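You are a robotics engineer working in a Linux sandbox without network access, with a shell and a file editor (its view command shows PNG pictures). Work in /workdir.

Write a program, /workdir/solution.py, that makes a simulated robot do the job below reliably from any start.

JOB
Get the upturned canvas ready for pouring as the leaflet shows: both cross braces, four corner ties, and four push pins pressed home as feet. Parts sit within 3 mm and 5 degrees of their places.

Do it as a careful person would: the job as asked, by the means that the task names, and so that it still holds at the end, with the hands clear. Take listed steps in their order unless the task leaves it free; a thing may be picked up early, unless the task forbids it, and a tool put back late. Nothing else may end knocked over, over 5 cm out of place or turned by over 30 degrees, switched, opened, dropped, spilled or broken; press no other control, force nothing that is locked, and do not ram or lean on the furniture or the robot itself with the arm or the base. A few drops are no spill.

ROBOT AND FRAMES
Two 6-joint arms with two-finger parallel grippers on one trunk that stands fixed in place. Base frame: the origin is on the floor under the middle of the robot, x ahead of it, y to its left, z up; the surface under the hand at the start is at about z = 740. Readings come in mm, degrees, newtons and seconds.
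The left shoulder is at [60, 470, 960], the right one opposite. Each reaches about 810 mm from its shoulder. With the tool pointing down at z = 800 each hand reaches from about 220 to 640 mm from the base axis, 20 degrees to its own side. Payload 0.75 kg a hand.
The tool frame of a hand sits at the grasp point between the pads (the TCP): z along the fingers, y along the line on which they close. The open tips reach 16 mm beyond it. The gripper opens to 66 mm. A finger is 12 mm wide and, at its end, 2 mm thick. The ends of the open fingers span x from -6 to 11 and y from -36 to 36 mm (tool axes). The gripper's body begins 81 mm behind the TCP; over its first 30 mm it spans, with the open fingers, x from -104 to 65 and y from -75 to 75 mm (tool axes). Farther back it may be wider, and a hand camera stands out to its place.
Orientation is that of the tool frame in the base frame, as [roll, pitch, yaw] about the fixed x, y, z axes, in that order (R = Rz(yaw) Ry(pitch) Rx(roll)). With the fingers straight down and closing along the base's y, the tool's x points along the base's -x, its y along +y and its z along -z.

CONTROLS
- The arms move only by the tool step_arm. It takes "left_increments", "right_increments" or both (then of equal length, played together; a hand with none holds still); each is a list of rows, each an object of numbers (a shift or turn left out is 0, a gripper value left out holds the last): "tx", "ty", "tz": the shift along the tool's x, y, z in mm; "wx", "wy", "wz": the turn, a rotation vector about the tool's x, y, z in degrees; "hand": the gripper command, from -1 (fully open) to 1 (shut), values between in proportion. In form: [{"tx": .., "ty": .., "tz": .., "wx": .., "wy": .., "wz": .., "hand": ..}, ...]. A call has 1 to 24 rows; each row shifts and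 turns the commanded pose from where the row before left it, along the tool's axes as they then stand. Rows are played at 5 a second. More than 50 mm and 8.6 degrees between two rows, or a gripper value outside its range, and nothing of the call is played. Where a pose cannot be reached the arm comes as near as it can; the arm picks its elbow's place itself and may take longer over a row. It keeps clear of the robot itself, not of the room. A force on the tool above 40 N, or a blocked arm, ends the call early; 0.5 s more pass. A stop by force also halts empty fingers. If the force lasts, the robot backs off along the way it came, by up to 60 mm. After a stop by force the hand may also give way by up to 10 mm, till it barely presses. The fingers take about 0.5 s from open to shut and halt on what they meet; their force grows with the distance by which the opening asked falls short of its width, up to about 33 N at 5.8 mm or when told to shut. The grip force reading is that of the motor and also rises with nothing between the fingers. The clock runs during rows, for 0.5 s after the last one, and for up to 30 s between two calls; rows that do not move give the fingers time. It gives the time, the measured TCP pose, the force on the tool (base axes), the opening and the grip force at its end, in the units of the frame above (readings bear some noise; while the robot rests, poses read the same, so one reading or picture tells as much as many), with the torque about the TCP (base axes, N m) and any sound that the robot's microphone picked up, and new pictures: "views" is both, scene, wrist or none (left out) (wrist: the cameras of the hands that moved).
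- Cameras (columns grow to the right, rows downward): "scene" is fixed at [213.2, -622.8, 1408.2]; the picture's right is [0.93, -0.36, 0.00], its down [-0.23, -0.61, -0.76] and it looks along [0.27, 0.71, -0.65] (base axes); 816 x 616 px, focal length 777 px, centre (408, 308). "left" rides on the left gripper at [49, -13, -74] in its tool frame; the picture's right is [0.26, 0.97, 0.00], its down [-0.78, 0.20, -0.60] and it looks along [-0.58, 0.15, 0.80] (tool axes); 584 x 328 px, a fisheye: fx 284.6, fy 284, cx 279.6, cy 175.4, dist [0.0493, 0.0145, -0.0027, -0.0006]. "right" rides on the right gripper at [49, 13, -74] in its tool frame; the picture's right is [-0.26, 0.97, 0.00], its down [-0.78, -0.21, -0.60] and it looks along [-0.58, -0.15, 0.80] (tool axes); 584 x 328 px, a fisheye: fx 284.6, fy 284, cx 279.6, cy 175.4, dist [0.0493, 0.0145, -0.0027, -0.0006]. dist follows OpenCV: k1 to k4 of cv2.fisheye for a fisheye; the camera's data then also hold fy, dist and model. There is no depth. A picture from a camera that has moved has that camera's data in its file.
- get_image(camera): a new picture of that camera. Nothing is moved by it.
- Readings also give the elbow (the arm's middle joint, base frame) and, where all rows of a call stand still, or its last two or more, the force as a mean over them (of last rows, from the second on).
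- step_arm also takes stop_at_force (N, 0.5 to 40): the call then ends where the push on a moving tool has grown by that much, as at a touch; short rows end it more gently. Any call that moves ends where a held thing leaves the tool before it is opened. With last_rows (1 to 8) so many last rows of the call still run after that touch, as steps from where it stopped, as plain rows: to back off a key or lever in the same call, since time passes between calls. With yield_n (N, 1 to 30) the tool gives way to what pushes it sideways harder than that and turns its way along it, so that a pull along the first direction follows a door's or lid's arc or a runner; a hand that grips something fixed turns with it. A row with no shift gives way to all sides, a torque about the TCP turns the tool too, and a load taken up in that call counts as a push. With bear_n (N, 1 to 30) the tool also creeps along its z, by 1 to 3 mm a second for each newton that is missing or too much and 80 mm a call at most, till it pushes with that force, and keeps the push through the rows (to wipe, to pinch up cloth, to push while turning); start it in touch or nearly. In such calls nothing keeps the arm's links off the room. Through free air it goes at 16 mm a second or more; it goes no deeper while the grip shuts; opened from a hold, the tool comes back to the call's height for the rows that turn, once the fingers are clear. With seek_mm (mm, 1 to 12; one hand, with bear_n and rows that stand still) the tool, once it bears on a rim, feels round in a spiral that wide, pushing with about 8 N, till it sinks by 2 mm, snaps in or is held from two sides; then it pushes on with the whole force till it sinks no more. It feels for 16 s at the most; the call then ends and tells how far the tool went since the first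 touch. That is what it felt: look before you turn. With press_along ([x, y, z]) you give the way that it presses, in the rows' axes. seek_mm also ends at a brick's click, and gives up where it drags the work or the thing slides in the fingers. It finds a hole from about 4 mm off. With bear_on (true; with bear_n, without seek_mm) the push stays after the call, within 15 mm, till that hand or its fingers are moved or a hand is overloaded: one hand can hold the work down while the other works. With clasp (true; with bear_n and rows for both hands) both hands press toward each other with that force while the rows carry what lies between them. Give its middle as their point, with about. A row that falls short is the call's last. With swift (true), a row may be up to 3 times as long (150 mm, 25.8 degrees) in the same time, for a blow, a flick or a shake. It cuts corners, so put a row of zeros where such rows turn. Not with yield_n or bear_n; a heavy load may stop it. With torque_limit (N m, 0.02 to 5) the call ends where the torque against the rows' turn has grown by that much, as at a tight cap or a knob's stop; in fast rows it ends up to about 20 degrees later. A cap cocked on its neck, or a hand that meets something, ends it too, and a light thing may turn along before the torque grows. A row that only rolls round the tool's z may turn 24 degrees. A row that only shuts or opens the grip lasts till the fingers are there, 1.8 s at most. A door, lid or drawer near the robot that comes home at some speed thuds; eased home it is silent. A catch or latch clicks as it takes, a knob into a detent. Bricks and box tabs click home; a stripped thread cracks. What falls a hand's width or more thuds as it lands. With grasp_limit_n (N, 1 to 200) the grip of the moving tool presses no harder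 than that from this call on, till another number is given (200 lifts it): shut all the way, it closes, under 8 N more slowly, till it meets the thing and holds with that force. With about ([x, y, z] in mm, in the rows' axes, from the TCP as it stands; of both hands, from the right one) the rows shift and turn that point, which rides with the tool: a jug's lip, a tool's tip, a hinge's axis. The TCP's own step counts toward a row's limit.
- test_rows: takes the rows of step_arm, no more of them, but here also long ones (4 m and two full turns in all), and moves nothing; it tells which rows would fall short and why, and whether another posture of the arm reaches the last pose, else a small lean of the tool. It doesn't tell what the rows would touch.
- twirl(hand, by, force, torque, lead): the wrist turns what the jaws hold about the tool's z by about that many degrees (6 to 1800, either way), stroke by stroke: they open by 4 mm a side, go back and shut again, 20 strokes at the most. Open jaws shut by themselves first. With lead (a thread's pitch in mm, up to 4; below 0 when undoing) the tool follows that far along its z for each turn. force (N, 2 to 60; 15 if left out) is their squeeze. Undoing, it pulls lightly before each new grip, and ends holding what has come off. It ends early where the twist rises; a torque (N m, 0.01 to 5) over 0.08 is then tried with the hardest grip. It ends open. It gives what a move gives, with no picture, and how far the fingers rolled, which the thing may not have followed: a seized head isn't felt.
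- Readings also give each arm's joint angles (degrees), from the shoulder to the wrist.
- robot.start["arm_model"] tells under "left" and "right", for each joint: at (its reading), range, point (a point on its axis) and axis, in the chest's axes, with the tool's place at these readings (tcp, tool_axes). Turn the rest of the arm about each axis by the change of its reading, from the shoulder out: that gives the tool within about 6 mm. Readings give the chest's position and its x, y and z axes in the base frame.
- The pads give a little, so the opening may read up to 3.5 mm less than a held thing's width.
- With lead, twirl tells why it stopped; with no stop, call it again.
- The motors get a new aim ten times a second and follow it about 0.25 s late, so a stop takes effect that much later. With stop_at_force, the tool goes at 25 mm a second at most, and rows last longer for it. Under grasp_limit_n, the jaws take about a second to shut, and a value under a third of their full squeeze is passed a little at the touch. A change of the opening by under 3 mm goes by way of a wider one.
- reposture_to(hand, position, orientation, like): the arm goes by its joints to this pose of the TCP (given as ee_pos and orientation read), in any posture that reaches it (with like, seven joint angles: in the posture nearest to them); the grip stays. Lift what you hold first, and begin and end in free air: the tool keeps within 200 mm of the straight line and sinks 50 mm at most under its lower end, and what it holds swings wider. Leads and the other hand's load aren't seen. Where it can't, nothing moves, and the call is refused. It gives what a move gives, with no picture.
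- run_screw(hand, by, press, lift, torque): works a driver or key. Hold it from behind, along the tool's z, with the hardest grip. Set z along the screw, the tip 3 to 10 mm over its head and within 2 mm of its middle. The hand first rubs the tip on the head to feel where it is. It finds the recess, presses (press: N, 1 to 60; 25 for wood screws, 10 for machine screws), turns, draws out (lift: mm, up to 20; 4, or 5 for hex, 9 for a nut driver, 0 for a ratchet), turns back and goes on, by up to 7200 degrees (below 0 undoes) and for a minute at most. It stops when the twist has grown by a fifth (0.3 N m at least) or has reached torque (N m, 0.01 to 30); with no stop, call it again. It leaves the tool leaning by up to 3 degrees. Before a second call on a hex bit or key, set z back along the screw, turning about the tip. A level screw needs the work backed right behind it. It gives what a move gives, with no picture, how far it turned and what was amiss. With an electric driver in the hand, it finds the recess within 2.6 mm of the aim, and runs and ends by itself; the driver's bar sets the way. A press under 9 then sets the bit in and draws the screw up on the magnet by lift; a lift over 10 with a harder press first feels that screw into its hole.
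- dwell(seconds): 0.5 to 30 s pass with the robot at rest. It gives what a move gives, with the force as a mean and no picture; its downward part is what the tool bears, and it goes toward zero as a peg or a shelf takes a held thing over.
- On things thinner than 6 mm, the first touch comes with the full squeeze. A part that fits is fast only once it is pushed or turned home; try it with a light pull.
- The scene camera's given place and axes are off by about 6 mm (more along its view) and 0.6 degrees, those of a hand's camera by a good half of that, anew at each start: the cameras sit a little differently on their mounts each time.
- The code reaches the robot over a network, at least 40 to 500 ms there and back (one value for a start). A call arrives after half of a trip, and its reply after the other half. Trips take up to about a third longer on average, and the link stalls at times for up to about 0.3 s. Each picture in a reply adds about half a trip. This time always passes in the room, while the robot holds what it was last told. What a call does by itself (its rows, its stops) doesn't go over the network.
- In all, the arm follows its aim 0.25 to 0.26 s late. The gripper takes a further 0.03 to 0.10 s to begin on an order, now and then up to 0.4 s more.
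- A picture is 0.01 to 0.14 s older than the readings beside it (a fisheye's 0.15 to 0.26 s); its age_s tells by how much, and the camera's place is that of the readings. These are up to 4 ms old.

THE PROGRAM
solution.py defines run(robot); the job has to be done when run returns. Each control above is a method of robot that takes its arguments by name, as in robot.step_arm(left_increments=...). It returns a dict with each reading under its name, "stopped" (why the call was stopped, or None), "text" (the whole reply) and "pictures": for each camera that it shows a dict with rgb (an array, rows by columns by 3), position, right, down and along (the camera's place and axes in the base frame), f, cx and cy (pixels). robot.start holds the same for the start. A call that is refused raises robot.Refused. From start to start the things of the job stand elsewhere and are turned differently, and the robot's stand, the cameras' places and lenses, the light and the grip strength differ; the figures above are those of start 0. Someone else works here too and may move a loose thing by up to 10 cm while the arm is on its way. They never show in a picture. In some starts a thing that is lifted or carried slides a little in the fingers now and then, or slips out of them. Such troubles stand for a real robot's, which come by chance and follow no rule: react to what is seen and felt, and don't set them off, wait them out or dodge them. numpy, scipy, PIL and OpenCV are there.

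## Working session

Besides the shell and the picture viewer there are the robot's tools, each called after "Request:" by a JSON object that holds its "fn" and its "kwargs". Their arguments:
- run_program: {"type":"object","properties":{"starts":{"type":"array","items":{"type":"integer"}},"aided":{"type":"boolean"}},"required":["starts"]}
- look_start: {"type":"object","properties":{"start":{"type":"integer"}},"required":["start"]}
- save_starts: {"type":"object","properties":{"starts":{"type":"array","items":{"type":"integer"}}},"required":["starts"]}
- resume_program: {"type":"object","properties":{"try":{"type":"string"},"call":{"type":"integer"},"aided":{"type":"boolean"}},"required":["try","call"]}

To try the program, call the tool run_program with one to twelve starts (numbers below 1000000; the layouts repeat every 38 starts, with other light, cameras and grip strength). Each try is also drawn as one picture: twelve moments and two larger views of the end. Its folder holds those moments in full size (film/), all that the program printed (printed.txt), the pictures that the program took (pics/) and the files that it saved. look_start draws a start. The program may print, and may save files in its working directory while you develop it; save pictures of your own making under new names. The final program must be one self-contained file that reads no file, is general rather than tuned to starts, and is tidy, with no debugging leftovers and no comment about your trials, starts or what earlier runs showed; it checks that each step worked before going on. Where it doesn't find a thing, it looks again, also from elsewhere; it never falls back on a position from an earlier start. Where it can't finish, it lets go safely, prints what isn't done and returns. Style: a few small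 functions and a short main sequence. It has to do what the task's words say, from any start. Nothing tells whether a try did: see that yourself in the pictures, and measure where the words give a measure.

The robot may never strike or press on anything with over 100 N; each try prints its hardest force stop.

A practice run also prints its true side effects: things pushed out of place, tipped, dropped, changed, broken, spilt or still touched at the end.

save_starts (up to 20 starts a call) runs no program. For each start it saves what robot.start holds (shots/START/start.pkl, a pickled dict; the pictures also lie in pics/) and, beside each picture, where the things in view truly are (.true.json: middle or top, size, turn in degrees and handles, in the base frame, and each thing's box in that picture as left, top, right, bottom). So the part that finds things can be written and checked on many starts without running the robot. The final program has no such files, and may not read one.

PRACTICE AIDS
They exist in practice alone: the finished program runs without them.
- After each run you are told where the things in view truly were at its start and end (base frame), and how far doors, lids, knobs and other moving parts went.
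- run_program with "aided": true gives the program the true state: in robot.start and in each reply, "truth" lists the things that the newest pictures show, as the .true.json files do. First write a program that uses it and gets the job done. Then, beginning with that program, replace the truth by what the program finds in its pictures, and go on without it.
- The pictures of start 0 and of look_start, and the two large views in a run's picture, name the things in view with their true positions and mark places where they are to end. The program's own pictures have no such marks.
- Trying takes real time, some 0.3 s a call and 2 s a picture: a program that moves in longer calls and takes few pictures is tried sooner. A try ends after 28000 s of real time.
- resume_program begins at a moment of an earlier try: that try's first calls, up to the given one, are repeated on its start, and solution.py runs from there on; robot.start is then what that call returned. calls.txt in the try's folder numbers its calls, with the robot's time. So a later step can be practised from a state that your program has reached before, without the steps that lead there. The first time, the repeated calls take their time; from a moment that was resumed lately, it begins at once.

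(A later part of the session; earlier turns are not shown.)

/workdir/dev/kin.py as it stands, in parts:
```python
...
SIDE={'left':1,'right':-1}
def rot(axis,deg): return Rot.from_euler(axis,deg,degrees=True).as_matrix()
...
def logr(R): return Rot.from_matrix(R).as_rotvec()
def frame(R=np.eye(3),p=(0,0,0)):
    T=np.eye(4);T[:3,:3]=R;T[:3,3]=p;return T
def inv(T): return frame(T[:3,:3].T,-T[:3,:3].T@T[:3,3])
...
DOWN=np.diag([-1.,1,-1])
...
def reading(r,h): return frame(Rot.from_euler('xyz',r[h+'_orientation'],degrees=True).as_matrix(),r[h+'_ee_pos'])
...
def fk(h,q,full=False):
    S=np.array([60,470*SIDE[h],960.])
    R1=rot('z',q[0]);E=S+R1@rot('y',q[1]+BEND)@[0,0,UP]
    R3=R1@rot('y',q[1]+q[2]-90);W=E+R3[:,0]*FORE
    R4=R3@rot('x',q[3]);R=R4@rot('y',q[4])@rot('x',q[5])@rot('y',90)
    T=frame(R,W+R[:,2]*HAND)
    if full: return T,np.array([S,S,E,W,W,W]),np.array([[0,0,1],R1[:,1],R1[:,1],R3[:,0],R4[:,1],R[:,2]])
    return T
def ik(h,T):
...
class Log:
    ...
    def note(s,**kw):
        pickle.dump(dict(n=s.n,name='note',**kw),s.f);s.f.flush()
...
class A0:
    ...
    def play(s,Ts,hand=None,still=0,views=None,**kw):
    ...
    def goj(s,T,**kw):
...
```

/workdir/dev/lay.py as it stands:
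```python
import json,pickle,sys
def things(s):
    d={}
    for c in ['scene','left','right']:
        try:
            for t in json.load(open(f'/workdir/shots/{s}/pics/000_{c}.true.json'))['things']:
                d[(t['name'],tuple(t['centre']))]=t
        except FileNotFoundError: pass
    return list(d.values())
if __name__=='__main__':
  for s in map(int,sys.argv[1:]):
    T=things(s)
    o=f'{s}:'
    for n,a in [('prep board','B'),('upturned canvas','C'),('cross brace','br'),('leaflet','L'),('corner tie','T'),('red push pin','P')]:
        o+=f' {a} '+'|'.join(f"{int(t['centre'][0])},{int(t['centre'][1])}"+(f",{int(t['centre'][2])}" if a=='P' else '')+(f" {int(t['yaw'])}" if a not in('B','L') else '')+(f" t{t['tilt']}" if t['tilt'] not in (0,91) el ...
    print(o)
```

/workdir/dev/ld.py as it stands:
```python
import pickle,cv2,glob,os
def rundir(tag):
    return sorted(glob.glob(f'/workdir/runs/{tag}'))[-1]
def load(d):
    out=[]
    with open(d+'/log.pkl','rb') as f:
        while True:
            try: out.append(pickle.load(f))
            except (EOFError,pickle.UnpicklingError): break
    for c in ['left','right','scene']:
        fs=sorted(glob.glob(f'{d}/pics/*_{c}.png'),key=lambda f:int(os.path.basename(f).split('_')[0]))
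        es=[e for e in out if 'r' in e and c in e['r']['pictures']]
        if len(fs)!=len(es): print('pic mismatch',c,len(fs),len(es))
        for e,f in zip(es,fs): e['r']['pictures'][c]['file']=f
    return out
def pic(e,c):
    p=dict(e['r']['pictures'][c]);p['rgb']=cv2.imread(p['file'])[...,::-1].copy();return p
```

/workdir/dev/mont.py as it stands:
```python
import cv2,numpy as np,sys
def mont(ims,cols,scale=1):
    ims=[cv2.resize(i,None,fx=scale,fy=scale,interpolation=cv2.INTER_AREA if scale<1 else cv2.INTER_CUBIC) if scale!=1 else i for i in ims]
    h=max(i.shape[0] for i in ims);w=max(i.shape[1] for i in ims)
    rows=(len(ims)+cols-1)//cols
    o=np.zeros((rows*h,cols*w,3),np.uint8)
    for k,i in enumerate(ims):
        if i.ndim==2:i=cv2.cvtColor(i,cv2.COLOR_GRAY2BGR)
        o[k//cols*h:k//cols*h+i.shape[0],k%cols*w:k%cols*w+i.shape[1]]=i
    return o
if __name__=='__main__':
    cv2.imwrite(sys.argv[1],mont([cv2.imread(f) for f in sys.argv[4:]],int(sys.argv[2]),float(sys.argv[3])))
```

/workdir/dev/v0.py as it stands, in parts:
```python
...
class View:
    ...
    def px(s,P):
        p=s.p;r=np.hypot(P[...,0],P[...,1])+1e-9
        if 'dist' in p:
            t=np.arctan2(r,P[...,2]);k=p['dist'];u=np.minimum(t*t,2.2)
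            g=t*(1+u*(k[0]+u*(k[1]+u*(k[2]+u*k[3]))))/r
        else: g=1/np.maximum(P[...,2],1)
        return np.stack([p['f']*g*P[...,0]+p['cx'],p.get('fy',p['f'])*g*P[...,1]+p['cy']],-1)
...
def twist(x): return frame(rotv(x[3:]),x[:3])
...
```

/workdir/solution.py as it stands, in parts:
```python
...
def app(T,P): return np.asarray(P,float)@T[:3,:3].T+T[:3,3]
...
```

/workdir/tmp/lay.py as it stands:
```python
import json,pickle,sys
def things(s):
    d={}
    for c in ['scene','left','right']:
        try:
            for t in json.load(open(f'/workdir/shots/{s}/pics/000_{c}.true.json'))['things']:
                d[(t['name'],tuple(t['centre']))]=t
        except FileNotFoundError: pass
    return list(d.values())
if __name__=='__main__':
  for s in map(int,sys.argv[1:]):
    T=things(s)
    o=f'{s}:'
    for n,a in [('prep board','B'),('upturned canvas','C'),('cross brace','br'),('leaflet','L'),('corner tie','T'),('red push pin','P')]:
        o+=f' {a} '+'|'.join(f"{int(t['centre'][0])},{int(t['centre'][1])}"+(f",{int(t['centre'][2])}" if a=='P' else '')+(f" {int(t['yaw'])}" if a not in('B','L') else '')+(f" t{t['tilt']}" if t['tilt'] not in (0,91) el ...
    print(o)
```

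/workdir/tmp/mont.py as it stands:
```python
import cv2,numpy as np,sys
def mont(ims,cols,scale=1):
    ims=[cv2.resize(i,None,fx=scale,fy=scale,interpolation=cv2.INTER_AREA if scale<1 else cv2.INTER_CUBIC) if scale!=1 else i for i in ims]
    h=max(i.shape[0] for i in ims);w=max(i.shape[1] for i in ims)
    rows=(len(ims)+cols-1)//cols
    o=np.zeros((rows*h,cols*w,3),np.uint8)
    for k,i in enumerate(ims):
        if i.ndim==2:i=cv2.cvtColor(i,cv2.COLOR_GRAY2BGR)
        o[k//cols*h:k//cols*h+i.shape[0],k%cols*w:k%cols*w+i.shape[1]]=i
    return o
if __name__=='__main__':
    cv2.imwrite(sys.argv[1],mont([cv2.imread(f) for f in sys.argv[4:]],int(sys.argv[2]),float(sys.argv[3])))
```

```bash
cd /workdir/dev; cat > c2.py <<'E'
from v0 import *
from scipy.optimize import least_squares
C=[o for o in pickle.load(open('cal.pkl','rb')) if o['fr']>.65]
def grav(h,q):
    T,P,A=fk(h,q,True);tau=np.zeros(6)
    for m,c,k in [(.8,(P[1]+P[2])/2,2),(.7,(P[2]+P[3])/2,4),(.8,P[3]+80*T[:3,2]-15*T[:3,0],6)]:
        tau[:k]+=(np.cross(c-P,[0,0,-9.8e-3*m])*A).sum(1)[:k]
    return tau
def model(h,o,x):
    q=o['q']
    q=q+x[0:6]+x[18:24]*o['g']+x[24:30]*np.tanh(o['e']/.15)+x[30:36]*np.sin(np.radians(q))+x[36:42]*np.cos(np.radians(q))
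    return twist(np.r_[x[6:9],np.radians(x[9:12])])@fk(h,q)@twist(np.r_[x[12:15],np.radians(x[15:18])])
for d in sorted(set(o['d'] for o in C)):
  for h in SIDE:
    S=[o for o in C if o['d']==d and o['h']==h]
    for o in S:o['q']=ik(h,o['tool']);o['g']=grav(h,o['q']);o['e']=o['q']-ik(h,o['cmd']);o['tr']=o['Tw']@inv(o['T'])@inv(o['M'])
    print(d,h)
    for name,sig in [('off',[5]*6+[.5]*3+[.01]*3+[3]*3+[.4]*3+[1e-3]*24),('+tool',[5]*6+[.5]*3+[.01]*3+[20]*3+[4]*3+[1e-3]*24),('+base',[5]*6+[30]*3+[.01]*3+[3]*3+[.4]*3+[1e-3]*24),('+g',[5]*6+[.5]*3+[.01]*3+[3]*3+[.4]*3+[1]*6+[1e-3]*18),('+g+bl',[5]*6+[.5]*3+[.01]*3+[3]*3+[.4]*3+[1]*12+[1e-3]*12),('all',[5]*6+[20]*3+[1]*3+[10]*3+[2]*3+[1]*12+[1]*12)]:
        sig=np.array(sig)
        def res(x):
            R=[]
            for o in S:
                m=model(h,o,x);R.append(np.r_[o['tr'][:3,3]-m[:3,3],np.degrees(logr(o['tr'][:3,:3]@m[:3,:3].T))])
            return np.array(R)
        act=sig>2e-3
        def full(y):x=np.zeros(42);x[act]=y*sig[act];return x
        y=least_squares(lambda y:np.r_[(res(full(y))/[.7,.7,.7,.2,.2,.2]).ravel(),y],np.zeros(act.sum()),max_nfev=6).x;x=full(y)
        print('  ',name,res(x).std(0),x[act] if name in('+g+bl','all') else '')
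E
python3 c2.py
```

```text
004_start18 left
   off [0.57 0.47 0.58 0.15 0.19 0.21] 
   +tool [0.57 0.47 0.58 0.15 0.19 0.21] 
   +base [0.55 0.48 0.56 0.14 0.18 0.2 ] 
   +g [0.57 0.48 0.56 0.16 0.18 0.2 ] 
   +g+bl [0.53 0.5  0.55 0.18 0.17 0.15] [ 0.03 -0.05 -0.36 -0.45 -0.43 -2.43 -1.76  0.86 -0.27 -0.   -0.02  0.01 -0.21 -2.15 -2.24 -0.06 -0.34 -0.02 -0.    0.02  0.05  0.5   0.28 -1.1  -0.02 -0.    0.01  0.09 -0.01  0.14]
   all [0.46 0.39 0.52 0.13 0.15 0.13] [ 0.22  0.23  0.09 -0.81 -0.18 -1.84 -0.16 -0.2   1.05 -0.09 -0.27  0.01 -0.   -2.1  -1.73 -0.01 -0.3  -0.3   0.    0.05 -0.21 -0.01 -0.12 -0.13 -0.01  0.    0.01  0.11  0.    0.11 -0.02 -0.43 -0.05
 -0.32 -0.36 -0.1   0.05  0.28  0.36  0.2   0.37 -0.02]
004_start18 right
   off [0.62 0.62 0.71 0.17 0.21 0.19] 
   +tool [0.62 0.62 0.71 0.17 0.2  0.19] 
   +base [0.55 0.52 0.5  0.14 0.16 0.18] 
   +g [0.62 0.68 0.56 0.23 0.19 0.2 ] 
   +g+bl [0.62 0.69 0.55 0.23 0.18 0.19] [-0.16 -0.93  0.5   2.03 -2.38  1.35 -3.   -2.61 -1.17  0.02 -0.03 -0.01 -2.37  2.04  3.31 -0.04 -0.27  0.01 -0.    0.09  0.04  0.78 -0.69 -0.82 -0.01  0.04  0.03  0.04 -0.    0.09]
   all [0.48 0.46 0.41 0.13 0.14 0.15] [ -0.75   0.71  -1.44   1.59  -1.45   0.66  -4.99 -10.48  -4.28  -0.34  -0.14  -0.16  -2.02   1.74   2.54   0.    -0.23   0.11  -0.    -0.07   0.19  -0.35  -0.53  -0.37   0.02   0.02   0.05   0.08
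   0.04   0.11   0.19   0.35   0.26  -0.14  -0.75  -0.02   0.2   -0.07  -0.07   0.88  -0.17  -0.03]
004_start5 left
   off [0.63 0.84 0.96 0.26 0.18 0.17] 
   +tool [0.62 0.84 0.96 0.26 0.18 0.17] 
   +base [0.66 0.55 0.85 0.2  0.21 0.14] 
   +g [0.56 0.9  0.83 0.27 0.15 0.17] 
   +g+bl [0.57 0.91 0.83 0.27 0.15 0.16] [-0.91  1.97 -0.83  5.31  3.66 -5.25  3.86 -2.6   1.63  0.02  0.03 -0.01  3.09  0.23 -1.88 -0.21 -0.1  -0.03 -0.   -0.08 -0.11  0.31  0.55  1.47  0.01  0.    0.01  0.1   0.    0.13]
   all [0.47 0.48 0.87 0.16 0.15 0.11] [-1.26  1.46 -0.98  5.36  4.57 -5.18  7.28 11.86 -1.91  0.75  0.16 -0.17  2.74  0.42 -0.07 -0.18 -0.17 -0.83 -0.   -0.14  0.24  0.32 -0.46  1.05 -0.03  0.01  0.07  0.03  0.14  0.04  0.2   0.44 -0.14
  0.01 -0.92 -0.   -0.14 -0.43 -0.43 -0.17 -0.53 -0.01]
004_start5 right
   off [0.51 0.58 0.46 0.12 0.14 0.16] 
   +tool [0.51 0.58 0.45 0.12 0.14 0.16] 
   +base [0.5  0.5  0.38 0.12 0.13 0.16] 
   +g [0.52 0.59 0.39 0.12 0.13 0.15] 
   +g+bl [0.5  0.52 0.36 0.13 0.13 0.12] [-0.04 -0.36  0.92  0.85 -0.54 -0.15 -1.23 -1.2  -0.25  0.01 -0.01 -0.    2.    3.23 -3.75  0.25 -0.06 -0.    0.    0.04 -0.26  0.62  0.38 -0.42 -0.04  0.02  0.06  0.04  0.02  0.12]
   all [0.41 0.44 0.34 0.12 0.12 0.1 ] [-0.85 -0.02  0.43  0.79 -0.41 -0.16  0.14 -0.2   2.39  0.17 -0.15 -0.03  2.08  3.29 -2.79  0.27 -0.02 -0.03 -0.    0.06 -0.21  0.05  0.34  0.05 -0.01  0.01  0.06  0.04  0.02  0.09  0.8  -0.03 -0.13
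 -0.34 -0.08 -0.02  0.33  0.13 -0.17  0.11  0.02  0.05]
```

```bash
cd /workdir; cat > dev/e2.py <<'E'
def run(robot):
    robot=Log(robot)
    arms={h:A0(robot,h) for h in SIDE}
    arms['right'].goj(frame(rot('z',20)@DOWN,[250,-480,1000]))
    a=arms['left'];h='left'
    T0=frame(rot('z',-45)@DOWN,[400,100,830])
    a.goj(T0)
    sh=lambda d:frame(p=d)@T0
    tag=lambda t:robot.note(tag=t,h=None)
    tag('tiny')
    for i in range(8):a.play([sh([.01*(i%2+1),0,0])])
    tag('zero')
    for i in range(5):a.play([a.cmd])
    tag('dwell')
    for i in range(4):robot.dwell(seconds=2);robot.note(h=h,cmd=a.cmd)
    tag('onerow')
    for i in range(8):a.play([sh([0,0,25]),sh([0,0,25]),sh([0,0,25]),T0])
    tag('tenrows')
    for i in range(8):a.play([sh([0,0,25])]*3+[sh([0,0,25-2.5*k]) for k in range(1,11)])
    tag('tenrows+still')
    for i in range(8):a.play([sh([0,0,25])]*3+[sh([0,0,25-2.5*k]) for k in range(1,11)],still=3)
    q=ik(h,T0);d=np.array([.35,.75,.5,.3,.25,.5])
    tag('degauss')
    for i in range(8):a.play([fk(h,q+d*(-1)**k*(2.4-.2*k)) for k in range(11)]+[T0])
    tag('jointramp')
    for i in range(8):a.play([fk(h,q+d*3)]*2+[fk(h,q+d*(3-.3*k)) for k in range(11)])
    tag('slowz')
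    for i in range(16):a.play([sh([0,0,-i-1])])
    tag('pics')
    a.goj(frame(DOWN,[330,450,930]))
    for hand in (-1,.55):
        for y in (-160,-70,20):
            a.goj(frame(rot('z',y)@DOWN,[330,450,900]),views='both',hand=hand,still=2)
E
cat dev/kin.py dev/e2.py > solution.py
```

```text
(no output)
```

Request:
{"fn": "run_program", "kwargs": {"starts": [5], "aided": true}}

```text
start 5: the program crashed; ended at 102 s after 44 calls; force stops 0; side effects: none; picture: runs/005_start5/film.png
truly, at the start (base frame, mm): upturned canvas middle [435.0, 2.0, 759.0], turned -90.0 degrees; cross brace middle [435.0, 148.0, 751.0], turned -180.0 degrees; cross brace middle [435.0, 196.0, 751.0], turned -180.0 degrees; corner tie middle [357.0, -196.0, 750.0], turned -87.0 degrees; corner tie middle [409.0, -196.0, 750.0], turned -92.0 degrees; corner tie middle [461.0, -196.0, 750.0], turned -89.0 degrees; corner tie middle [512.0, -233.0, 750.0], turned 89.0 degrees; red push pin middle [271.0, -30.0, 749.0], turned 115.0 degrees; red push pin middle [634.0, 291.0, 749.0], turned -51.0 degrees; red push pin middle [586.0, 235.0, 759.0], turned 122.0 degrees; red push pin middle [548.0, 202.0, 755.0], turned -128.0 degrees; yellow t-shirt middle [412.0, 380.0, 763.0], its own corners (two of the hem, then the upper outer ends) [[321.0, 389.0, 742.0], [370.0, 311.0, 755.0], [437.0, 279.0, 751.0], [410.0, 487.0, 741.0]], the middle of its top edge [503.0, 316.0, 754.0], 24% lying open; purple t-shirt middle [399.0, -397.0, 761.0], its own corners (two of the hem, then the upper outer ends) [[356.0, -405.0, 745.0], [342.0, -378.0, 742.0], [385.0, -442.0, 741.0], [342.0, -324.0, 741.0]], the middle of its top edge [438.0, -408.0, 746.0], 27%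 lying open; prep board middle [435.0, 2.0, 748.0], turned -90.0 degrees; leaflet middle [693.0, 2.0, 873.0], turned -90.0 degrees; folded teal t-shirt middle [650.0, -379.0, 770.0], turned -89.0 degrees
truly, at the end (base frame, mm): upturned canvas middle [435.0, 2.0, 759.0], turned -90.0 degrees; cross brace middle [435.0, 148.0, 751.0], turned -180.0 degrees; cross brace middle [435.0, 196.0, 751.0], turned -180.0 degrees; corner tie middle [357.0, -196.0, 750.0], turned -87.0 degrees; corner tie middle [409.0, -196.0, 750.0], turned -92.0 degrees; corner tie middle [461.0, -196.0, 750.0], turned -89.0 degrees; corner tie middle [512.0, -233.0, 750.0], turned 89.0 degrees; red push pin middle [271.0, -30.0, 749.0], turned 115.0 degrees; red push pin middle [634.0, 291.0, 749.0], turned -51.0 degrees; red push pin middle [586.0, 235.0, 759.0], turned 122.0 degrees; red push pin middle [548.0, 202.0, 755.0], turned -128.0 degrees; prep board middle [435.0, 2.0, 748.0], turned -90.0 degrees; teal paint jar middle [350.0, -600.0, 772.0], turned -100.0 degrees; yellow t-shirt middle [412.0, 380.0, 763.0], its own corners (two of the hem, then the upper outer ends) [[321.0, 389.0, 742.0], [370.0, 311.0, 755.0], [437.0, 279.0, 751.0], [410.0, 487.0, 741.0]], the middle of its top edge [503.0, 316.0, 754.0], 24% lying open; purple t-shirt middle [399.0, -397.0, 761.0], its own corners (two of the hem, then the upper outer ends) [[356.0, -405.0, 745.0], [342.0, -378.0, 742.0], [385.0, -442.0, 741.0], [342.0, -324.0, 741.0]], the middle of its top edge [438.0, -408.0, 746.0], 27% lying open; leaflet middle [693.0, 2.0, 873.0], turned -90.0 degrees
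Traceback (most recent call last):
  File "solution.py", line 99, in run
    for i in range(8):a.play([fk(h,q+d*(-1)**k*(2.4-.2*k)) for k in range(11)]+[T0])
                      ~~~~~~^^^^^^^^^^^^^^^^^^^^^^^^^^^^^^^^^^^^^^^^^^^^^^^^^^^^^^^^
  File "solution.py", line 64, in play
    s.r=s.robot.step_arm(**{s.h+'_increments':rows[i:i+24]},**k)
        ~~~~~~~~~~~~~~~~^^^^^^^^^^^^^^^^^^^^^^^^^^^^^^^^^^^^^^^^
  File "solution.py", line 54, in f
    r=getattr(s.r,name)(**kw);s.n+=1;s.put(name,kw,r);return r
Refused: row 2 steps farther than a row can; nothing moved
```

```bash
cd /workdir/dev; python3 - <<'E'
from kin import *
from ld import *
from mont import mont
L=load(rundir('*start5'));h='left'
for a,b in zip(L,L[1:]):
    if b['name']!='note':continue
    if 'tag' in b:
        if b['tag']=='pics':break
        print(b['tag'])
    elif b['h']==h:
        m=reading(a['r'],h);c=b['cmd']
        print(*(np.round((ik(h,m)-ik(h,c))*100).astype(int)),'|',*(m[:3,3]-c[:3,3]).round(1))
cv2.imwrite('../tmp/a.jpg',mont([(255*(pic(e,'scene')['rgb'][:520,130:760,::-1]/255.)**.6).astype('u1') for e in L[1:] if 'r' in e and 'scene' in e['r']['pictures']],3,.95))
E
```

```text
12 -24 39 20 16 -67 | -0.3 2.8 0.3
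tiny
12 -1 11 21 11 -57 | 0.6 1.9 -0.4
12 -5 18 22 -2 -57 | 0.7 1.8 -0.4
10 -3 13 22 2 -59 | 0.7 1.6 -0.3
10 -1 8 22 4 -49 | 0.8 1.5 -0.3
10 1 5 22 5 -50 | 0.8 1.4 -0.3
6 -3 9 22 4 -53 | 0.5 1.3 -0.2
6 0 4 22 7 -53 | 0.6 1.2 -0.2
2 1 2 33 9 -62 | 0.6 1.1 -0.2
zero
1 3 -1 33 10 -63 | 0.6 1.0 -0.2
0 -1 9 33 -6 -65 | 0.6 0.9 -0.3
-1 0 6 33 -5 -65 | 0.6 0.8 -0.3
-1 0 6 33 -5 -55 | 0.6 0.8 -0.3
-2 5 -3 33 0 -57 | 0.7 0.5 -0.3
dwell
-4 9 -8 33 1 -58 | 0.7 0.3 -0.4
-5 11 -10 33 0 -59 | 0.7 0.2 -0.5
-5 13 -12 33 0 -60 | 0.7 0.1 -0.6
-6 16 -14 33 0 -51 | 0.7 0.0 -0.7
onerow
-7 -32 -88 36 62 -53 | 2.8 -2.3 7.0
-9 19 -149 36 71 -55 | 4.0 -3.9 5.4
-9 0 -131 36 72 -54 | 3.6 -3.4 6.2
-7 -19 -126 36 87 -52 | 3.5 -3.0 7.7
-11 -35 -68 36 44 -47 | 2.2 -2.2 6.3
-11 -30 -85 36 57 -47 | 2.5 -2.5 6.7
-11 -30 -78 36 49 -47 | 2.4 -2.4 6.3
-8 -73 -6 36 21 -43 | 1.2 -0.6 6.7
tenrows
-3 -8 -92 25 41 -14 | 3.1 -2.6 5.1
-4 -37 -58 25 36 -14 | 2.3 -1.8 6.0
-3 -20 -67 25 29 -14 | 2.6 -2.1 5.0
-4 -35 -51 25 27 -14 | 2.2 -1.7 5.5
-4 -13 -92 25 46 -14 | 3.0 -2.6 5.5
-4 0 -74 24 45 -14 | 2.1 -1.7 3.5
-3 -28 -65 24 45 -13 | 2.3 -1.7 5.6
-2 -21 -81 25 43 -12 | 2.9 -2.2 5.7
tenrows+still
-2 -18 -69 25 28 -13 | 2.7 -2.1 4.9
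-3 -19 -73 25 32 -14 | 2.7 -2.2 5.1
-3 -47 -35 25 23 -14 | 1.9 -1.3 5.8
-5 -37 -13 25 1 -15 | 1.3 -0.9 3.9
-2 -33 -36 25 10 -13 | 2.1 -1.4 4.6
-2 -26 -51 25 18 -13 | 2.4 -1.7 4.7
-3 -44 -46 25 32 -14 | 2.1 -1.5 6.1
-1 -26 -64 14 30 -7 | 2.4 -2.1 5.3
degaussTraceback (most recent call last):
  File "<stdin>", line 13, in <module>
  File "/workdir/dev/mont.py", line 4, in mont
    h=max(i.shape[0] for i in ims);w=max(i.shape[1] for i in ims)
ValueError: max() iterable argument is empty
```

View /workdir/tmp/a.jpg

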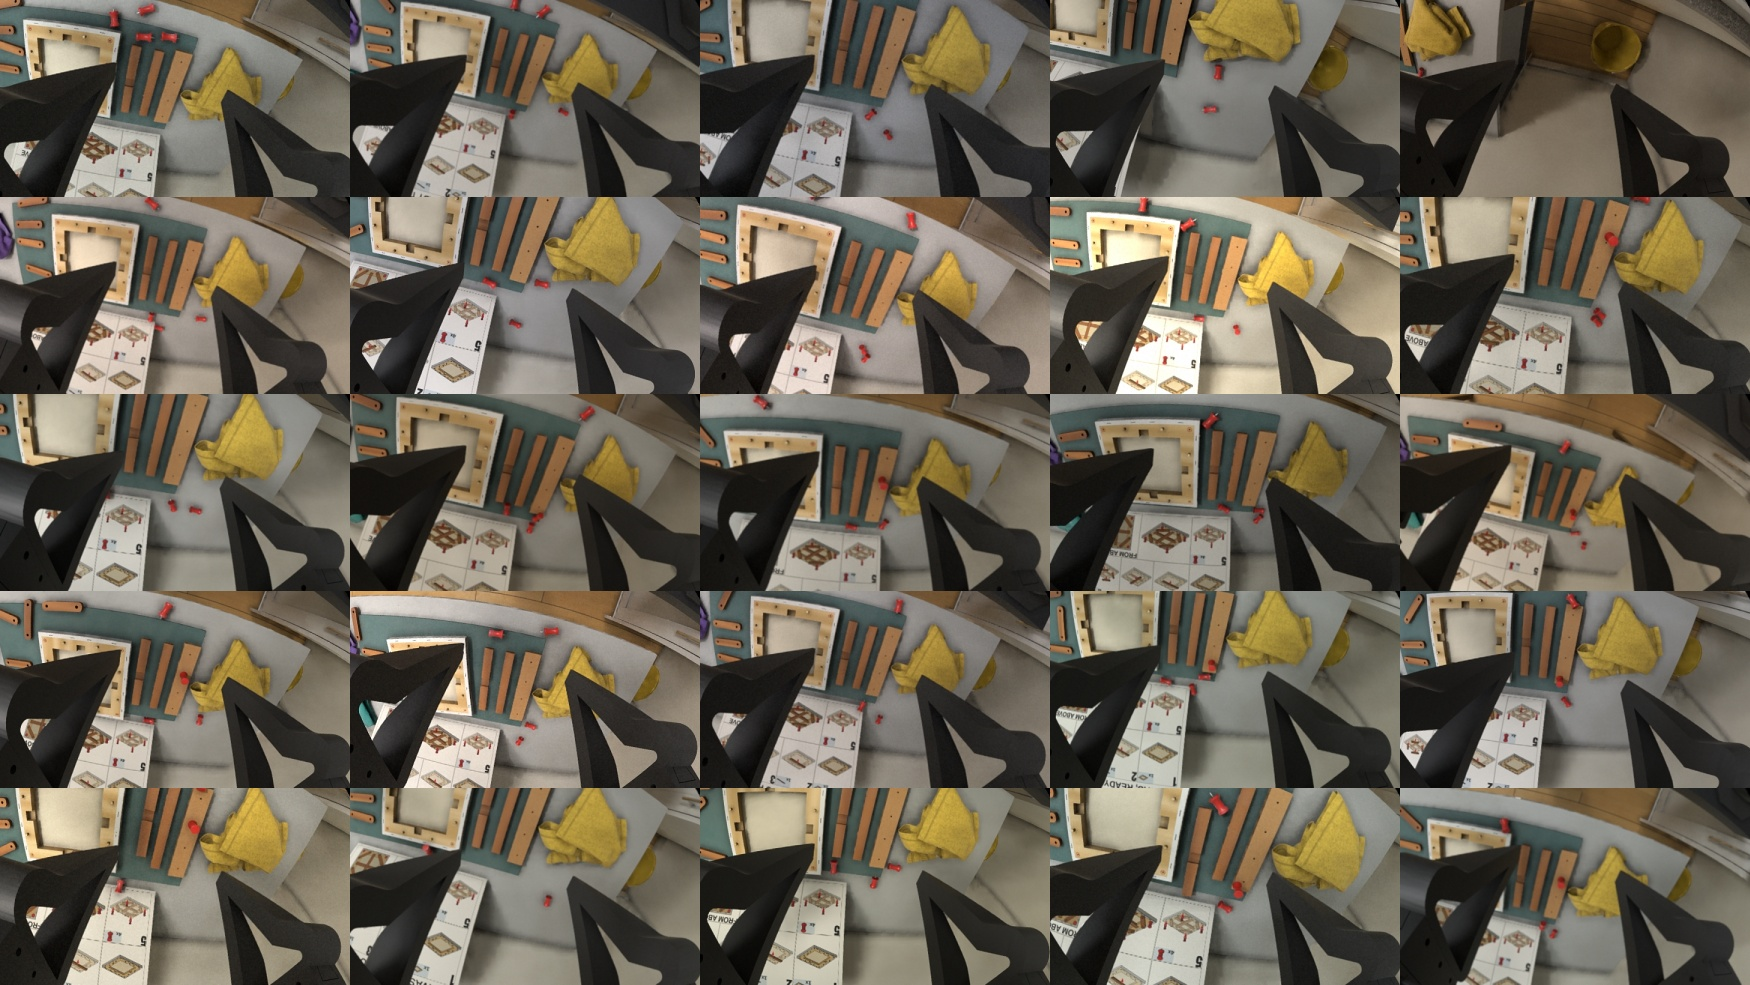

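```bash
cd /workdir; rm tmp/a.jpg; cat > dev/e2.py <<'E'
def run(robot):
    robot=Log(robot)
    arms={h:A0(robot,h) for h in SIDE}
    arms['right'].goj(frame(rot('z',20)@DOWN,[250,-480,1000]))
    a=arms['left'];h='left'
    T0=frame(rot('z',-45)@DOWN,[400,100,830])
    a.goj(T0)
    sh=lambda d:frame(p=d)@T0
    tag=lambda t:robot.note(tag=t,h=None)
    robot.dwell(seconds=20)
    for s in (.05,.15,.4,1):
        tag('alt %g'%s)
        for i in range(6):a.play([sh([0,0,s*((i+1)%2)])])
    for s in (.05,.25,1):
        tag('roll %g'%s)
        for i in range(6):a.play([T0@frame(rot('z',s*((i+1)%2)))])
    tag('down 2mm in 20 rows')
    for i in range(10):a.play([sh([0,0,-2*i-.1*k]) for k in range(1,21)])
    tag('down 2mm in 1 row')
    for i in range(8):a.play([sh([0,0,-22-2*i])])
    q=ik(h,T0);d=np.array([.35,.75,-.5,.3,.25,.5])
    a.play([T0])
    tag('degauss')
    for i in range(6):a.play([fk(h,q+d*(-1)**k*(2.4-.2*k)) for k in range(11)]+[T0])
    tag('pics')
    a.goj(frame(DOWN,[330,450,930]))
    for hand in (-1,.55):
        for y in (-160,-70,20):
            a.goj(frame(rot('z',y)@DOWN,[330,450,900]),views='both',hand=hand,still=2)
E
cat dev/kin.py dev/e2.py > solution.py
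cat > dev/show2.py <<'E'
from kin import *
from ld import *
from mont import mont
L=load(rundir('*start5'));h='left'
for a,b in zip(L,L[1:]):
    if b['name']!='note':continue
    if 'tag' in b:
        if b['tag']=='pics':break
        print(b['tag'])
    elif b['h']==h:
        m=reading(a['r'],h);c=b['cmd']
        print(*(np.round((ik(h,m)-ik(h,c))*100).astype(int)),'|',*(m[:3,3]-c[:3,3]).round(1))
cv2.imwrite('../tmp/a.jpg',mont([(255*(pic(e,'scene')['rgb'][:520,130:760,::-1]/255.)**.6).astype('u1') for e in L[1:] if 'r' in e and 'scene' in e['r']['pictures']],3,.95))
E
```

```text
(no output)
```

Request:
{"fn": "run_program", "kwargs": {"starts": [5], "aided": true}}

```text
start 5: the program ran to its end; ended at 177 s after 78 calls; force stops 0; side effects: none; picture: runs/006_start5/film.png
truly, at the start (base frame, mm): upturned canvas middle [435.0, 2.0, 759.0], turned -90.0 degrees; cross brace middle [435.0, 148.0, 751.0], turned -180.0 degrees; cross brace middle [435.0, 196.0, 751.0], turned -180.0 degrees; corner tie middle [357.0, -196.0, 750.0], turned -87.0 degrees; corner tie middle [409.0, -196.0, 750.0], turned -92.0 degrees; corner tie middle [461.0, -196.0, 750.0], turned -89.0 degrees; corner tie middle [512.0, -233.0, 750.0], turned 89.0 degrees; red push pin middle [271.0, -30.0, 749.0], turned 115.0 degrees; red push pin middle [634.0, 291.0, 749.0], turned -51.0 degrees; red push pin middle [586.0, 235.0, 759.0], turned 122.0 degrees; red push pin middle [548.0, 202.0, 755.0], turned -128.0 degrees; yellow t-shirt middle [412.0, 380.0, 763.0], its own corners (two of the hem, then the upper outer ends) [[321.0, 389.0, 742.0], [370.0, 311.0, 755.0], [437.0, 279.0, 751.0], [410.0, 487.0, 741.0]], the middle of its top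 edge [503.0, 316.0, 754.0], 24% lying open; purple t-shirt middle [399.0, -397.0, 761.0], its own corners (two of the hem, then the upper outer ends) [[356.0, -405.0, 745.0], [342.0, -378.0, 742.0], [385.0, -442.0, 741.0], [342.0, -324.0, 741.0]], the middle of its top edge [438.0, -408.0, 746.0], 27% lying open; prep board middle [435.0, 2.0, 748.0], turned -90.0 degrees; leaflet middle [693.0, 2.0, 873.0], turned -90.0 degrees; folded teal t-shirt middle [650.0, -379.0, 770.0], turned -89.0 degrees
truly, at the end (base frame, mm): upturned canvas middle [435.0, 2.0, 759.0], turned -90.0 degrees; cross brace middle [435.0, 148.0, 751.0], turned -180.0 degrees; cross brace middle [435.0, 196.0, 751.0], turned -180.0 degrees; corner tie middle [357.0, -196.0, 750.0], turned -87.0 degrees; corner tie middle [409.0, -196.0, 750.0], turned -92.0 degrees; corner tie middle [461.0, -196.0, 750.0], turned -89.0 degrees; corner tie middle [512.0, -233.0, 750.0], turned 89.0 degrees; red push pin middle [271.0, -30.0, 749.0], turned 115.0 degrees; red push pin middle [634.0, 291.0, 749.0], turned -51.0 degrees; red push pin middle [586.0, 235.0, 759.0], turned 122.0 degrees; red push pin middle [548.0, 202.0, 755.0], turned -128.0 degrees; yellow t-shirt middle [412.0, 380.0, 763.0], its own corners (two of the hem, then the upper outer ends) [[321.0, 389.0, 742.0], [370.0, 311.0, 755.0], [437.0, 279.0, 751.0], [410.0, 487.0, 741.0]], the middle of its top edge [503.0, 316.0, 754.0], 24% lying open; teal paint jar middle [350.0, -600.0, 772.0], turned -100.0 degrees; purple t-shirt middle [399.0, -397.0, 761.0], its own corners (two of the hem, then the upper outer ends) [[356.0, -405.0, 745.0], [342.0, -378.0, 742.0], [385.0, -442.0, 741.0], [342.0, -324.0, 741.0]], the middle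 of its top edge [438.0, -408.0, 746.0], 27% lying open; gold paint jar middle [335.0, -685.0, 772.0], turned -83.0 degrees; pink paint jar middle [425.0, -665.0, 772.0], turned -87.0 degrees
```

```bash
cd /workdir/dev; python3 show2.py
```

```text
12 -24 39 20 16 -67 | -0.3 2.8 0.3
alt 0.05
-4 17 -14 33 -2 -59 | 0.8 0.1 -0.8
-4 17 -14 33 -1 -59 | 0.8 0.1 -0.8
-4 18 -13 33 -3 -49 | 0.8 0.1 -0.9
-5 19 -16 33 -1 -50 | 0.8 0.0 -0.9
-6 18 -13 33 -3 -50 | 0.7 0.0 -0.9
-6 19 -13 33 -4 -50 | 0.7 0.0 -1.0
alt 0.15
-6 20 -13 33 -6 -50 | 0.7 0.0 -1.1
-6 20 -15 33 7 -50 | 0.5 0.2 -1.0
-5 17 -10 32 14 -49 | 0.2 0.6 -1.0
-5 18 -16 32 20 -49 | 0.3 0.5 -0.8
-5 19 -15 32 18 -49 | 0.3 0.5 -0.9
-5 17 -17 32 21 -49 | 0.3 0.5 -0.7
alt 0.4
-6 22 -17 32 17 -50 | 0.3 0.4 -1.1
-6 21 -24 32 25 -50 | 0.4 0.3 -0.7
-5 23 -20 32 18 -49 | 0.4 0.4 -1.1
-6 20 -24 32 26 -50 | 0.4 0.3 -0.6
-6 24 -22 32 20 -40 | 0.4 0.3 -1.0
-7 21 -27 32 27 -40 | 0.4 0.2 -0.6
alt 1
-7 30 -22 32 13 -40 | 0.4 0.2 -1.6
-7 21 -27 32 27 -40 | 0.4 0.2 -0.6
-6 32 -27 32 27 -39 | 0.3 0.4 -1.5
-6 19 -25 32 27 -40 | 0.4 0.3 -0.5
-5 30 -25 32 26 -38 | 0.3 0.5 -1.5
-5 19 -28 32 30 -39 | 0.5 0.3 -0.4
roll 0.05
-4 21 -30 32 31 -43 | 0.6 0.3 -0.4
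-5 22 -33 32 32 -39 | 0.6 0.2 -0.4
-7 25 -35 33 12 -37 | 1.0 -0.5 -0.5
-7 24 -32 33 9 -31 | 1.0 -0.4 -0.6
-7 22 -27 33 6 -36 | 0.9 -0.3 -0.7
-7 21 -21 33 2 -31 | 0.8 -0.2 -0.8
roll 0.25
-6 19 -19 33 1 -55 | 0.8 -0.1 -0.8
-7 19 -16 33 -1 -31 | 0.7 -0.1 -0.9
-5 16 5 33 -9 -55 | 0.2 0.6 -1.6
-4 23 -6 31 25 -27 | -0.2 1.2 -1.7
-3 18 4 20 20 -17 | -0.6 1.2 -1.7
-3 19 -2 20 23 18 | -0.5 1.1 -1.6
roll 1
-6 19 -5 9 37 -50 | -1.1 0.9 -1.4
-8 14 -5 9 41 48 | -1.3 0.8 -1.0
-6 20 -17 20 48 -45 | -0.7 0.9 -0.9
-3 14 -11 9 47 63 | -0.9 1.0 -0.7
-5 19 -21 21 32 -14 | -0.1 0.4 -0.7
-2 22 -26 -1 34 58 | -0.3 0.0 -0.7
down 2mm in 20 rows
0 -1 -28 0 29 50 | 0.4 -0.5 1.4
1 -14 -38 0 42 41 | 0.8 -0.7 3.0
1 -18 -47 2 25 40 | 1.6 -1.6 3.8
3 -29 -26 1 26 42 | 1.1 -0.8 3.8
8 -20 -35 -10 35 43 | 1.2 -0.7 3.4
8 -26 -29 -10 24 43 | 1.3 -0.8 3.6
9 -14 -38 -10 22 44 | 1.6 -1.0 3.0
10 -20 -46 -10 26 45 | 2.0 -1.3 3.9
12 -18 -46 -10 34 46 | 1.9 -1.0 3.7
13 -20 -32 -10 31 38 | 1.5 -0.4 3.2
down 2mm in 1 row
13 -37 -35 -10 42 38 | 1.7 -0.6 4.9
9 -30 -55 -10 45 34 | 2.1 -1.5 5.2
9 -37 -51 -9 38 33 | 2.2 -1.7 5.6
11 -39 -51 -9 30 35 | 2.6 -1.8 5.8
9 -28 -60 -10 48 33 | 2.2 -1.7 5.2
8 -31 -67 -9 48 33 | 2.5 -2.1 5.8
10 -28 -73 -10 61 34 | 2.5 -1.9 5.8
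8 -33 -76 -9 59 33 | 2.7 -2.3 6.4
11 139 -14 -6 25 34 | -1.7 3.0 -11.5
degauss
5 71 -35 18 56 -22 | -0.3 1.8 -4.5
-6 56 -8 9 3 -20 | -0.8 0.5 -4.5
16 62 -27 9 5 -8 | 1.2 1.2 -4.2
2 46 50 30 -15 -1 | -1.5 3.3 -6.4
13 62 2 8 17 10 | -0.4 2.5 -5.5
9 47 8 21 -24 -20 | 0.6 1.5 -4.5
```

View /workdir/tmp/a.jpg

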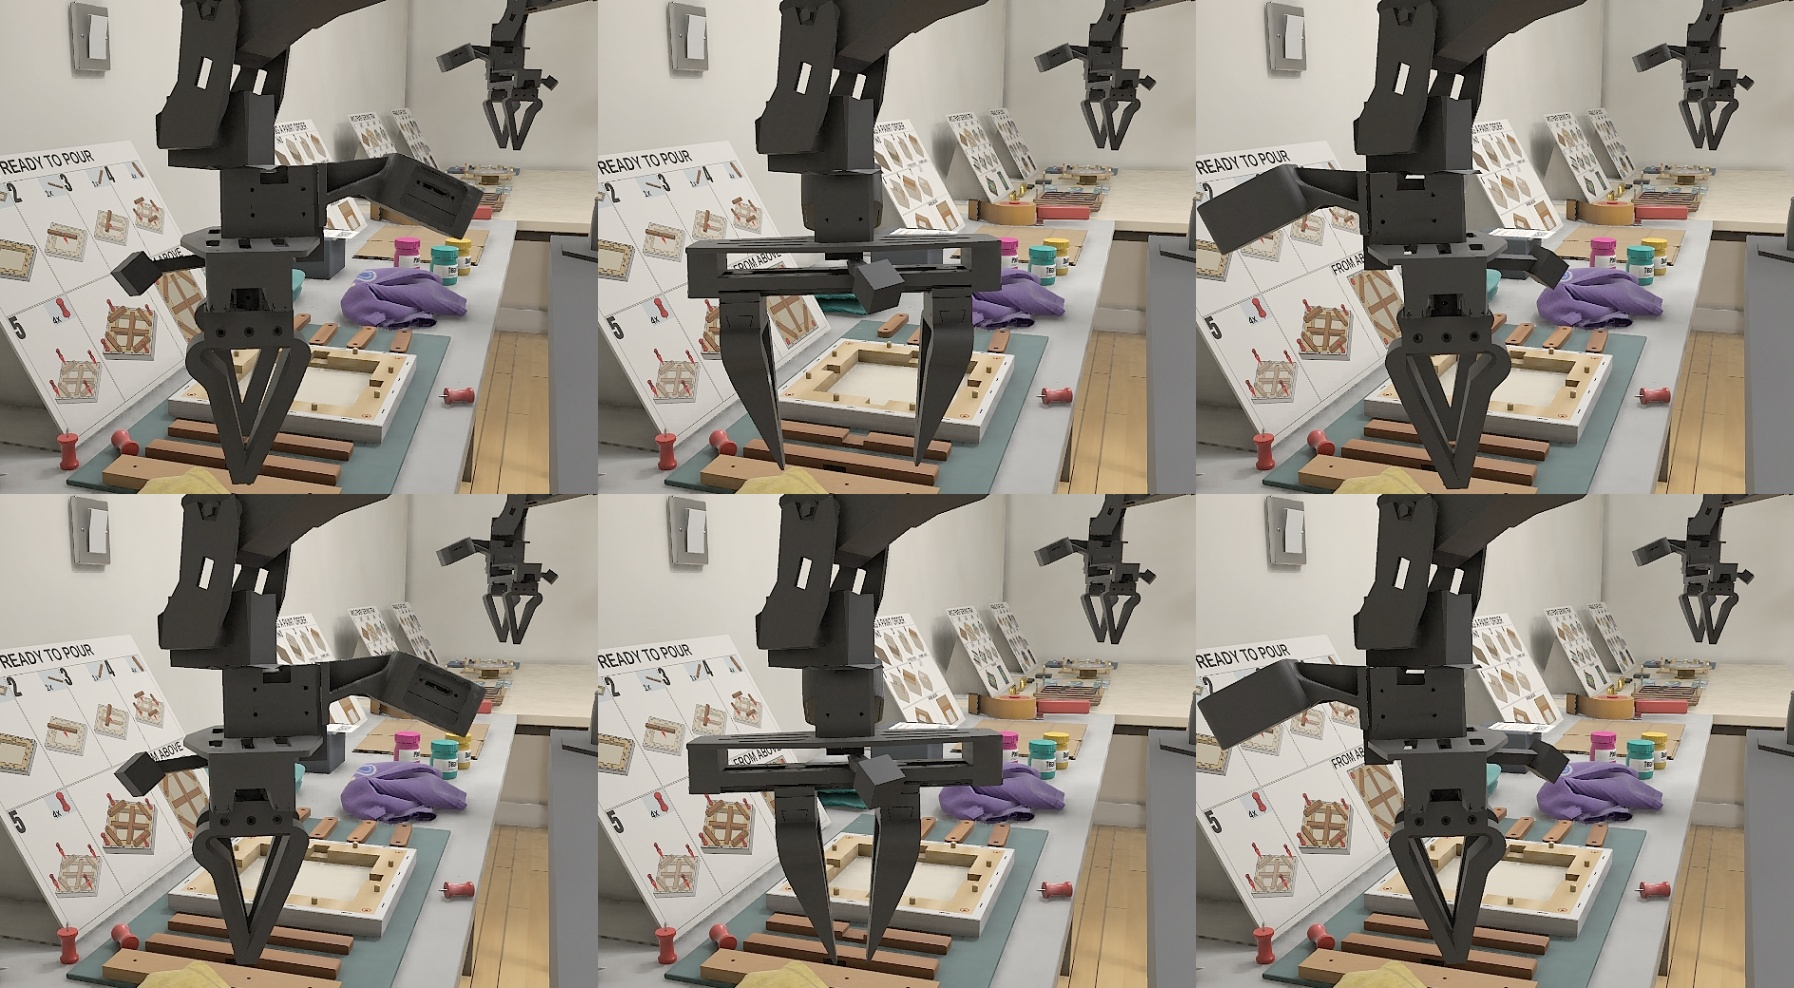

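```bash
cd /workdir; mkdir -p src
cat > src/a_geo.py <<'E'
"""Get an upturned canvas ready for pouring: two cross braces, four corner ties, four push pins.

Lengths are in mm and angles in degrees. A pose is a 4x4 matrix, in the base frame unless said otherwise.
"""
import itertools
from dataclasses import dataclass

import cv2
import numpy as np
from scipy.optimize import least_squares
from scipy.spatial.transform import Rotation

# ---------------------------------------------------------------- poses

UP = np.array([0., 0., 1.])
DOWN = np.diag([-1., 1., -1.])  # tool axes with the fingers straight down


def rot(axis, degrees):
    c, s = np.cos(np.radians(degrees)), np.sin(np.radians(degrees))
    if axis == 'x':
        return np.array([[1, 0, 0], [0, c, -s], [0, s, c]])
    if axis == 'y':
        return np.array([[c, 0, s], [0, 1, 0], [-s, 0, c]])
    return np.array([[c, -s, 0], [s, c, 0], [0, 0, 1]])


def frame(axes=np.eye(3), at=(0, 0, 0)):
    pose = np.eye(4)
    pose[:3, :3], pose[:3, 3] = axes, at
    return pose


def shift(x=0., y=0., z=0.):
    return frame(at=(x, y, z))


def flat(x, y, z, yaw):
    return frame(rot('z', yaw), (x, y, z))


def yaw_of(pose):
    return np.degrees(np.arctan2(pose[1, 0], pose[0, 0]))


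def inv(pose):
    return frame(pose[:3, :3].T, -pose[:3, :3].T @ pose[:3, 3])


def apply(pose, points):
    return np.asarray(points, float) @ pose[:3, :3].T + pose[:3, 3]


def twist(six):
    """The pose with this shift and rotation vector."""
    return frame(cv2.Rodrigues(np.radians(np.asarray(six[3:], float)))[0], six[:3])


def untwist(pose):
    return np.r_[pose[:3, 3], Rotation.from_matrix(pose[:3, :3]).as_rotvec(degrees=True)]


def norm(vectors):
    return np.linalg.norm(vectors, axis=-1)


def unit(vectors):
    return vectors / (norm(vectors)[..., None] + 1e-12)


def angle(a, b):
    return np.degrees(np.arccos(np.clip(unit(a) @ unit(b), -1, 1)))


# ---------------------------------------------------------------- arm kinematics

SIDES = {'left': 1, 'right': -1}
UPPER_ARM, FOREARM, WRIST_TO_TCP, ELBOW_OFFSET = 305.94, 300., 199.7, 11.31


def shoulder(side):
    return np.array([60., 470. * side, 960.])


def forward(side, q):
    base = rot('z', q[0])
    forearm = base @ rot('y', q[1] + q[2] - 90)
    wrist = shoulder(side) + base @ rot('y', q[1] + ELBOW_OFFSET)[:, 2] * UPPER_ARM + forearm[:, 0] * FOREARM
    axes = forearm @ rot('x', q[3]) @ rot('y', q[4] + 90) @ rot('z', q[5])
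    return frame(axes, wrist + axes[:, 2] * WRIST_TO_TCP)


def inverse(side, pose):
    """Joint angles for a pose; one that is out of reach gives a straight elbow."""
    reach = pose[:3, 3] - WRIST_TO_TCP * pose[:3, 2] - shoulder(side)
    length = np.clip(norm(reach), 50, UPPER_ARM + FOREARM - .1)
    rise = np.degrees(np.arccos((UPPER_ARM ** 2 + length ** 2 - FOREARM ** 2) / (2 * UPPER_ARM * length)))
    bend = np.degrees(np.arccos((length ** 2 - UPPER_ARM ** 2 - FOREARM ** 2) / (2 * UPPER_ARM * FOREARM)))
    q = [np.degrees(np.arctan2(reach[1], reach[0])), angle(reach, UP) - rise - ELBOW_OFFSET, bend + ELBOW_OFFSET]
    m = (rot('z', q[0]) @ rot('y', q[1] + q[2] - 90)).T @ pose[:3, :3] @ rot('y', -90)
    wrist = np.arctan2(m[1, 0], -m[2, 0]), np.arccos(np.clip(m[0, 0], -1, 1)), np.arctan2(m[0, 1], m[0, 2])
    return np.array([*q, *np.degrees(wrist)])


E
cat > dev/log.py <<'E'


import pickle, builtins
np.set_printoptions(precision=2,suppress=True,linewidth=200)
class Log:
    def __init__(s,robot):
        global LOG
        LOG=s;s.txt=open('dbg.txt','w')
        s.r=robot;s.start=robot.start;s.Refused=robot.Refused;s.f=open('log.pkl','wb');s.n=0;s.truth=[];s.put('start',{},robot.start)
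    def put(s,name,kw,r):
        if r.get('truth'):s.truth=r['truth']
        r=dict(r);r['pictures']={c:{k:v for k,v in p.items() if k!='rgb'} for c,p in (r.get('pictures') or {}).items()}
        pickle.dump(dict(n=s.n,name=name,kw=kw,r=r),s.f);s.f.flush()
        x=[l for l in r['text'].split('\n') if l and not l.startswith(('left','right','chest','time'))]
        if x or r.get('stopped'):dbg('!!',name,r.get('stopped'),x)
    def note(s,**kw):
        pickle.dump(dict(n=s.n,name='note',**kw),s.f);s.f.flush()
    def __getattr__(s,name):
        def f(**kw):
            r=getattr(s.r,name)(**kw);s.n+=1;s.put(name,kw,r);return r
        return f
LOG=None
def dbg(*a):
    if LOG: builtins.print(LOG.n,*[round(float(x),2) if isinstance(x,(float,np.floating)) else x for x in a],file=LOG.txt,flush=True)
def note(**kw):
    if LOG: LOG.note(**kw)
E
cd dev; python3 - <<'E'
from v0 import *
from ld import *
from mont import mont
# mean finger masks and model overlay
S=[(16,-4.5,4.5,0,2),(-36,-25.5,25.5,2.6,24),(-45,-29,29,3,27),(-54,-24,24,3.5,27),(-70,-22,22,8,27)]
ims=[]
for h in SIDE:
    acc=[]
    for s in range(40):
        st=pickle.load(open(f'../shots/{s}/start.pkl','rb'));v=View(st['pictures'][h]);acc.append(v.rgb)
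    M=inv(reading(st,h))@v.cam;print(M.round(4).tolist())
L=load('../runs/006_start5');es=[e for e in L if 'r' in e and 'left' in e['r']['pictures']]
for e,h,m in [(es[3],'left',[2.9,.3,-1]),(es[6],'left',[2.9,.3,-1]),(L[0],'right',[2.05,3.25,-3.2])]:
    v=View(pic(e,h));M=frame(p=m)@inv(reading(e['r'],h))@v.cam
    im=cv2.resize((255*(v.rgb[...,::-1]/255)**.6).astype('u1'),None,fx=2,fy=2);w=e['r'][h+'_width']/2
    for sg in(1,-1):
        P=np.array([[[x,sg*(w+y),z] for x,y in [(a,c),(b,c),(b,d),(a,d)]] for z,a,b,c,d in S])
        ls=[(P[i,k],P[i+1,k]) for i in range(4) for k in range(4)]+[(P[i,k],P[i,k-1]) for i in range(5) for k in range(4)]
        for a,b in ls:cv2.polylines(im,[(v.px(app(inv(M),np.linspace(a,b,9)))*2+.5).astype('i4')],False,(0,255,0))
    ims.append(im[160:,280:900])
cv2.imwrite('../tmp/a.jpg',mont(ims,3))
E
```

```text
[[0.257, -0.7765, -0.5753, 48.0468], [0.9664, 0.2059, 0.1538, -12.7882], [-0.0009, -0.5955, 0.8033, -73.2528], [0.0, 0.0, 0.0, 1.0]]
[[-0.255, -0.7772, -0.5753, 49.3051], [0.9669, -0.2046, -0.1522, 13.3856], [0.0006, -0.5951, 0.8037, -74.5072], [0.0, 0.0, 0.0, 1.0]]
```

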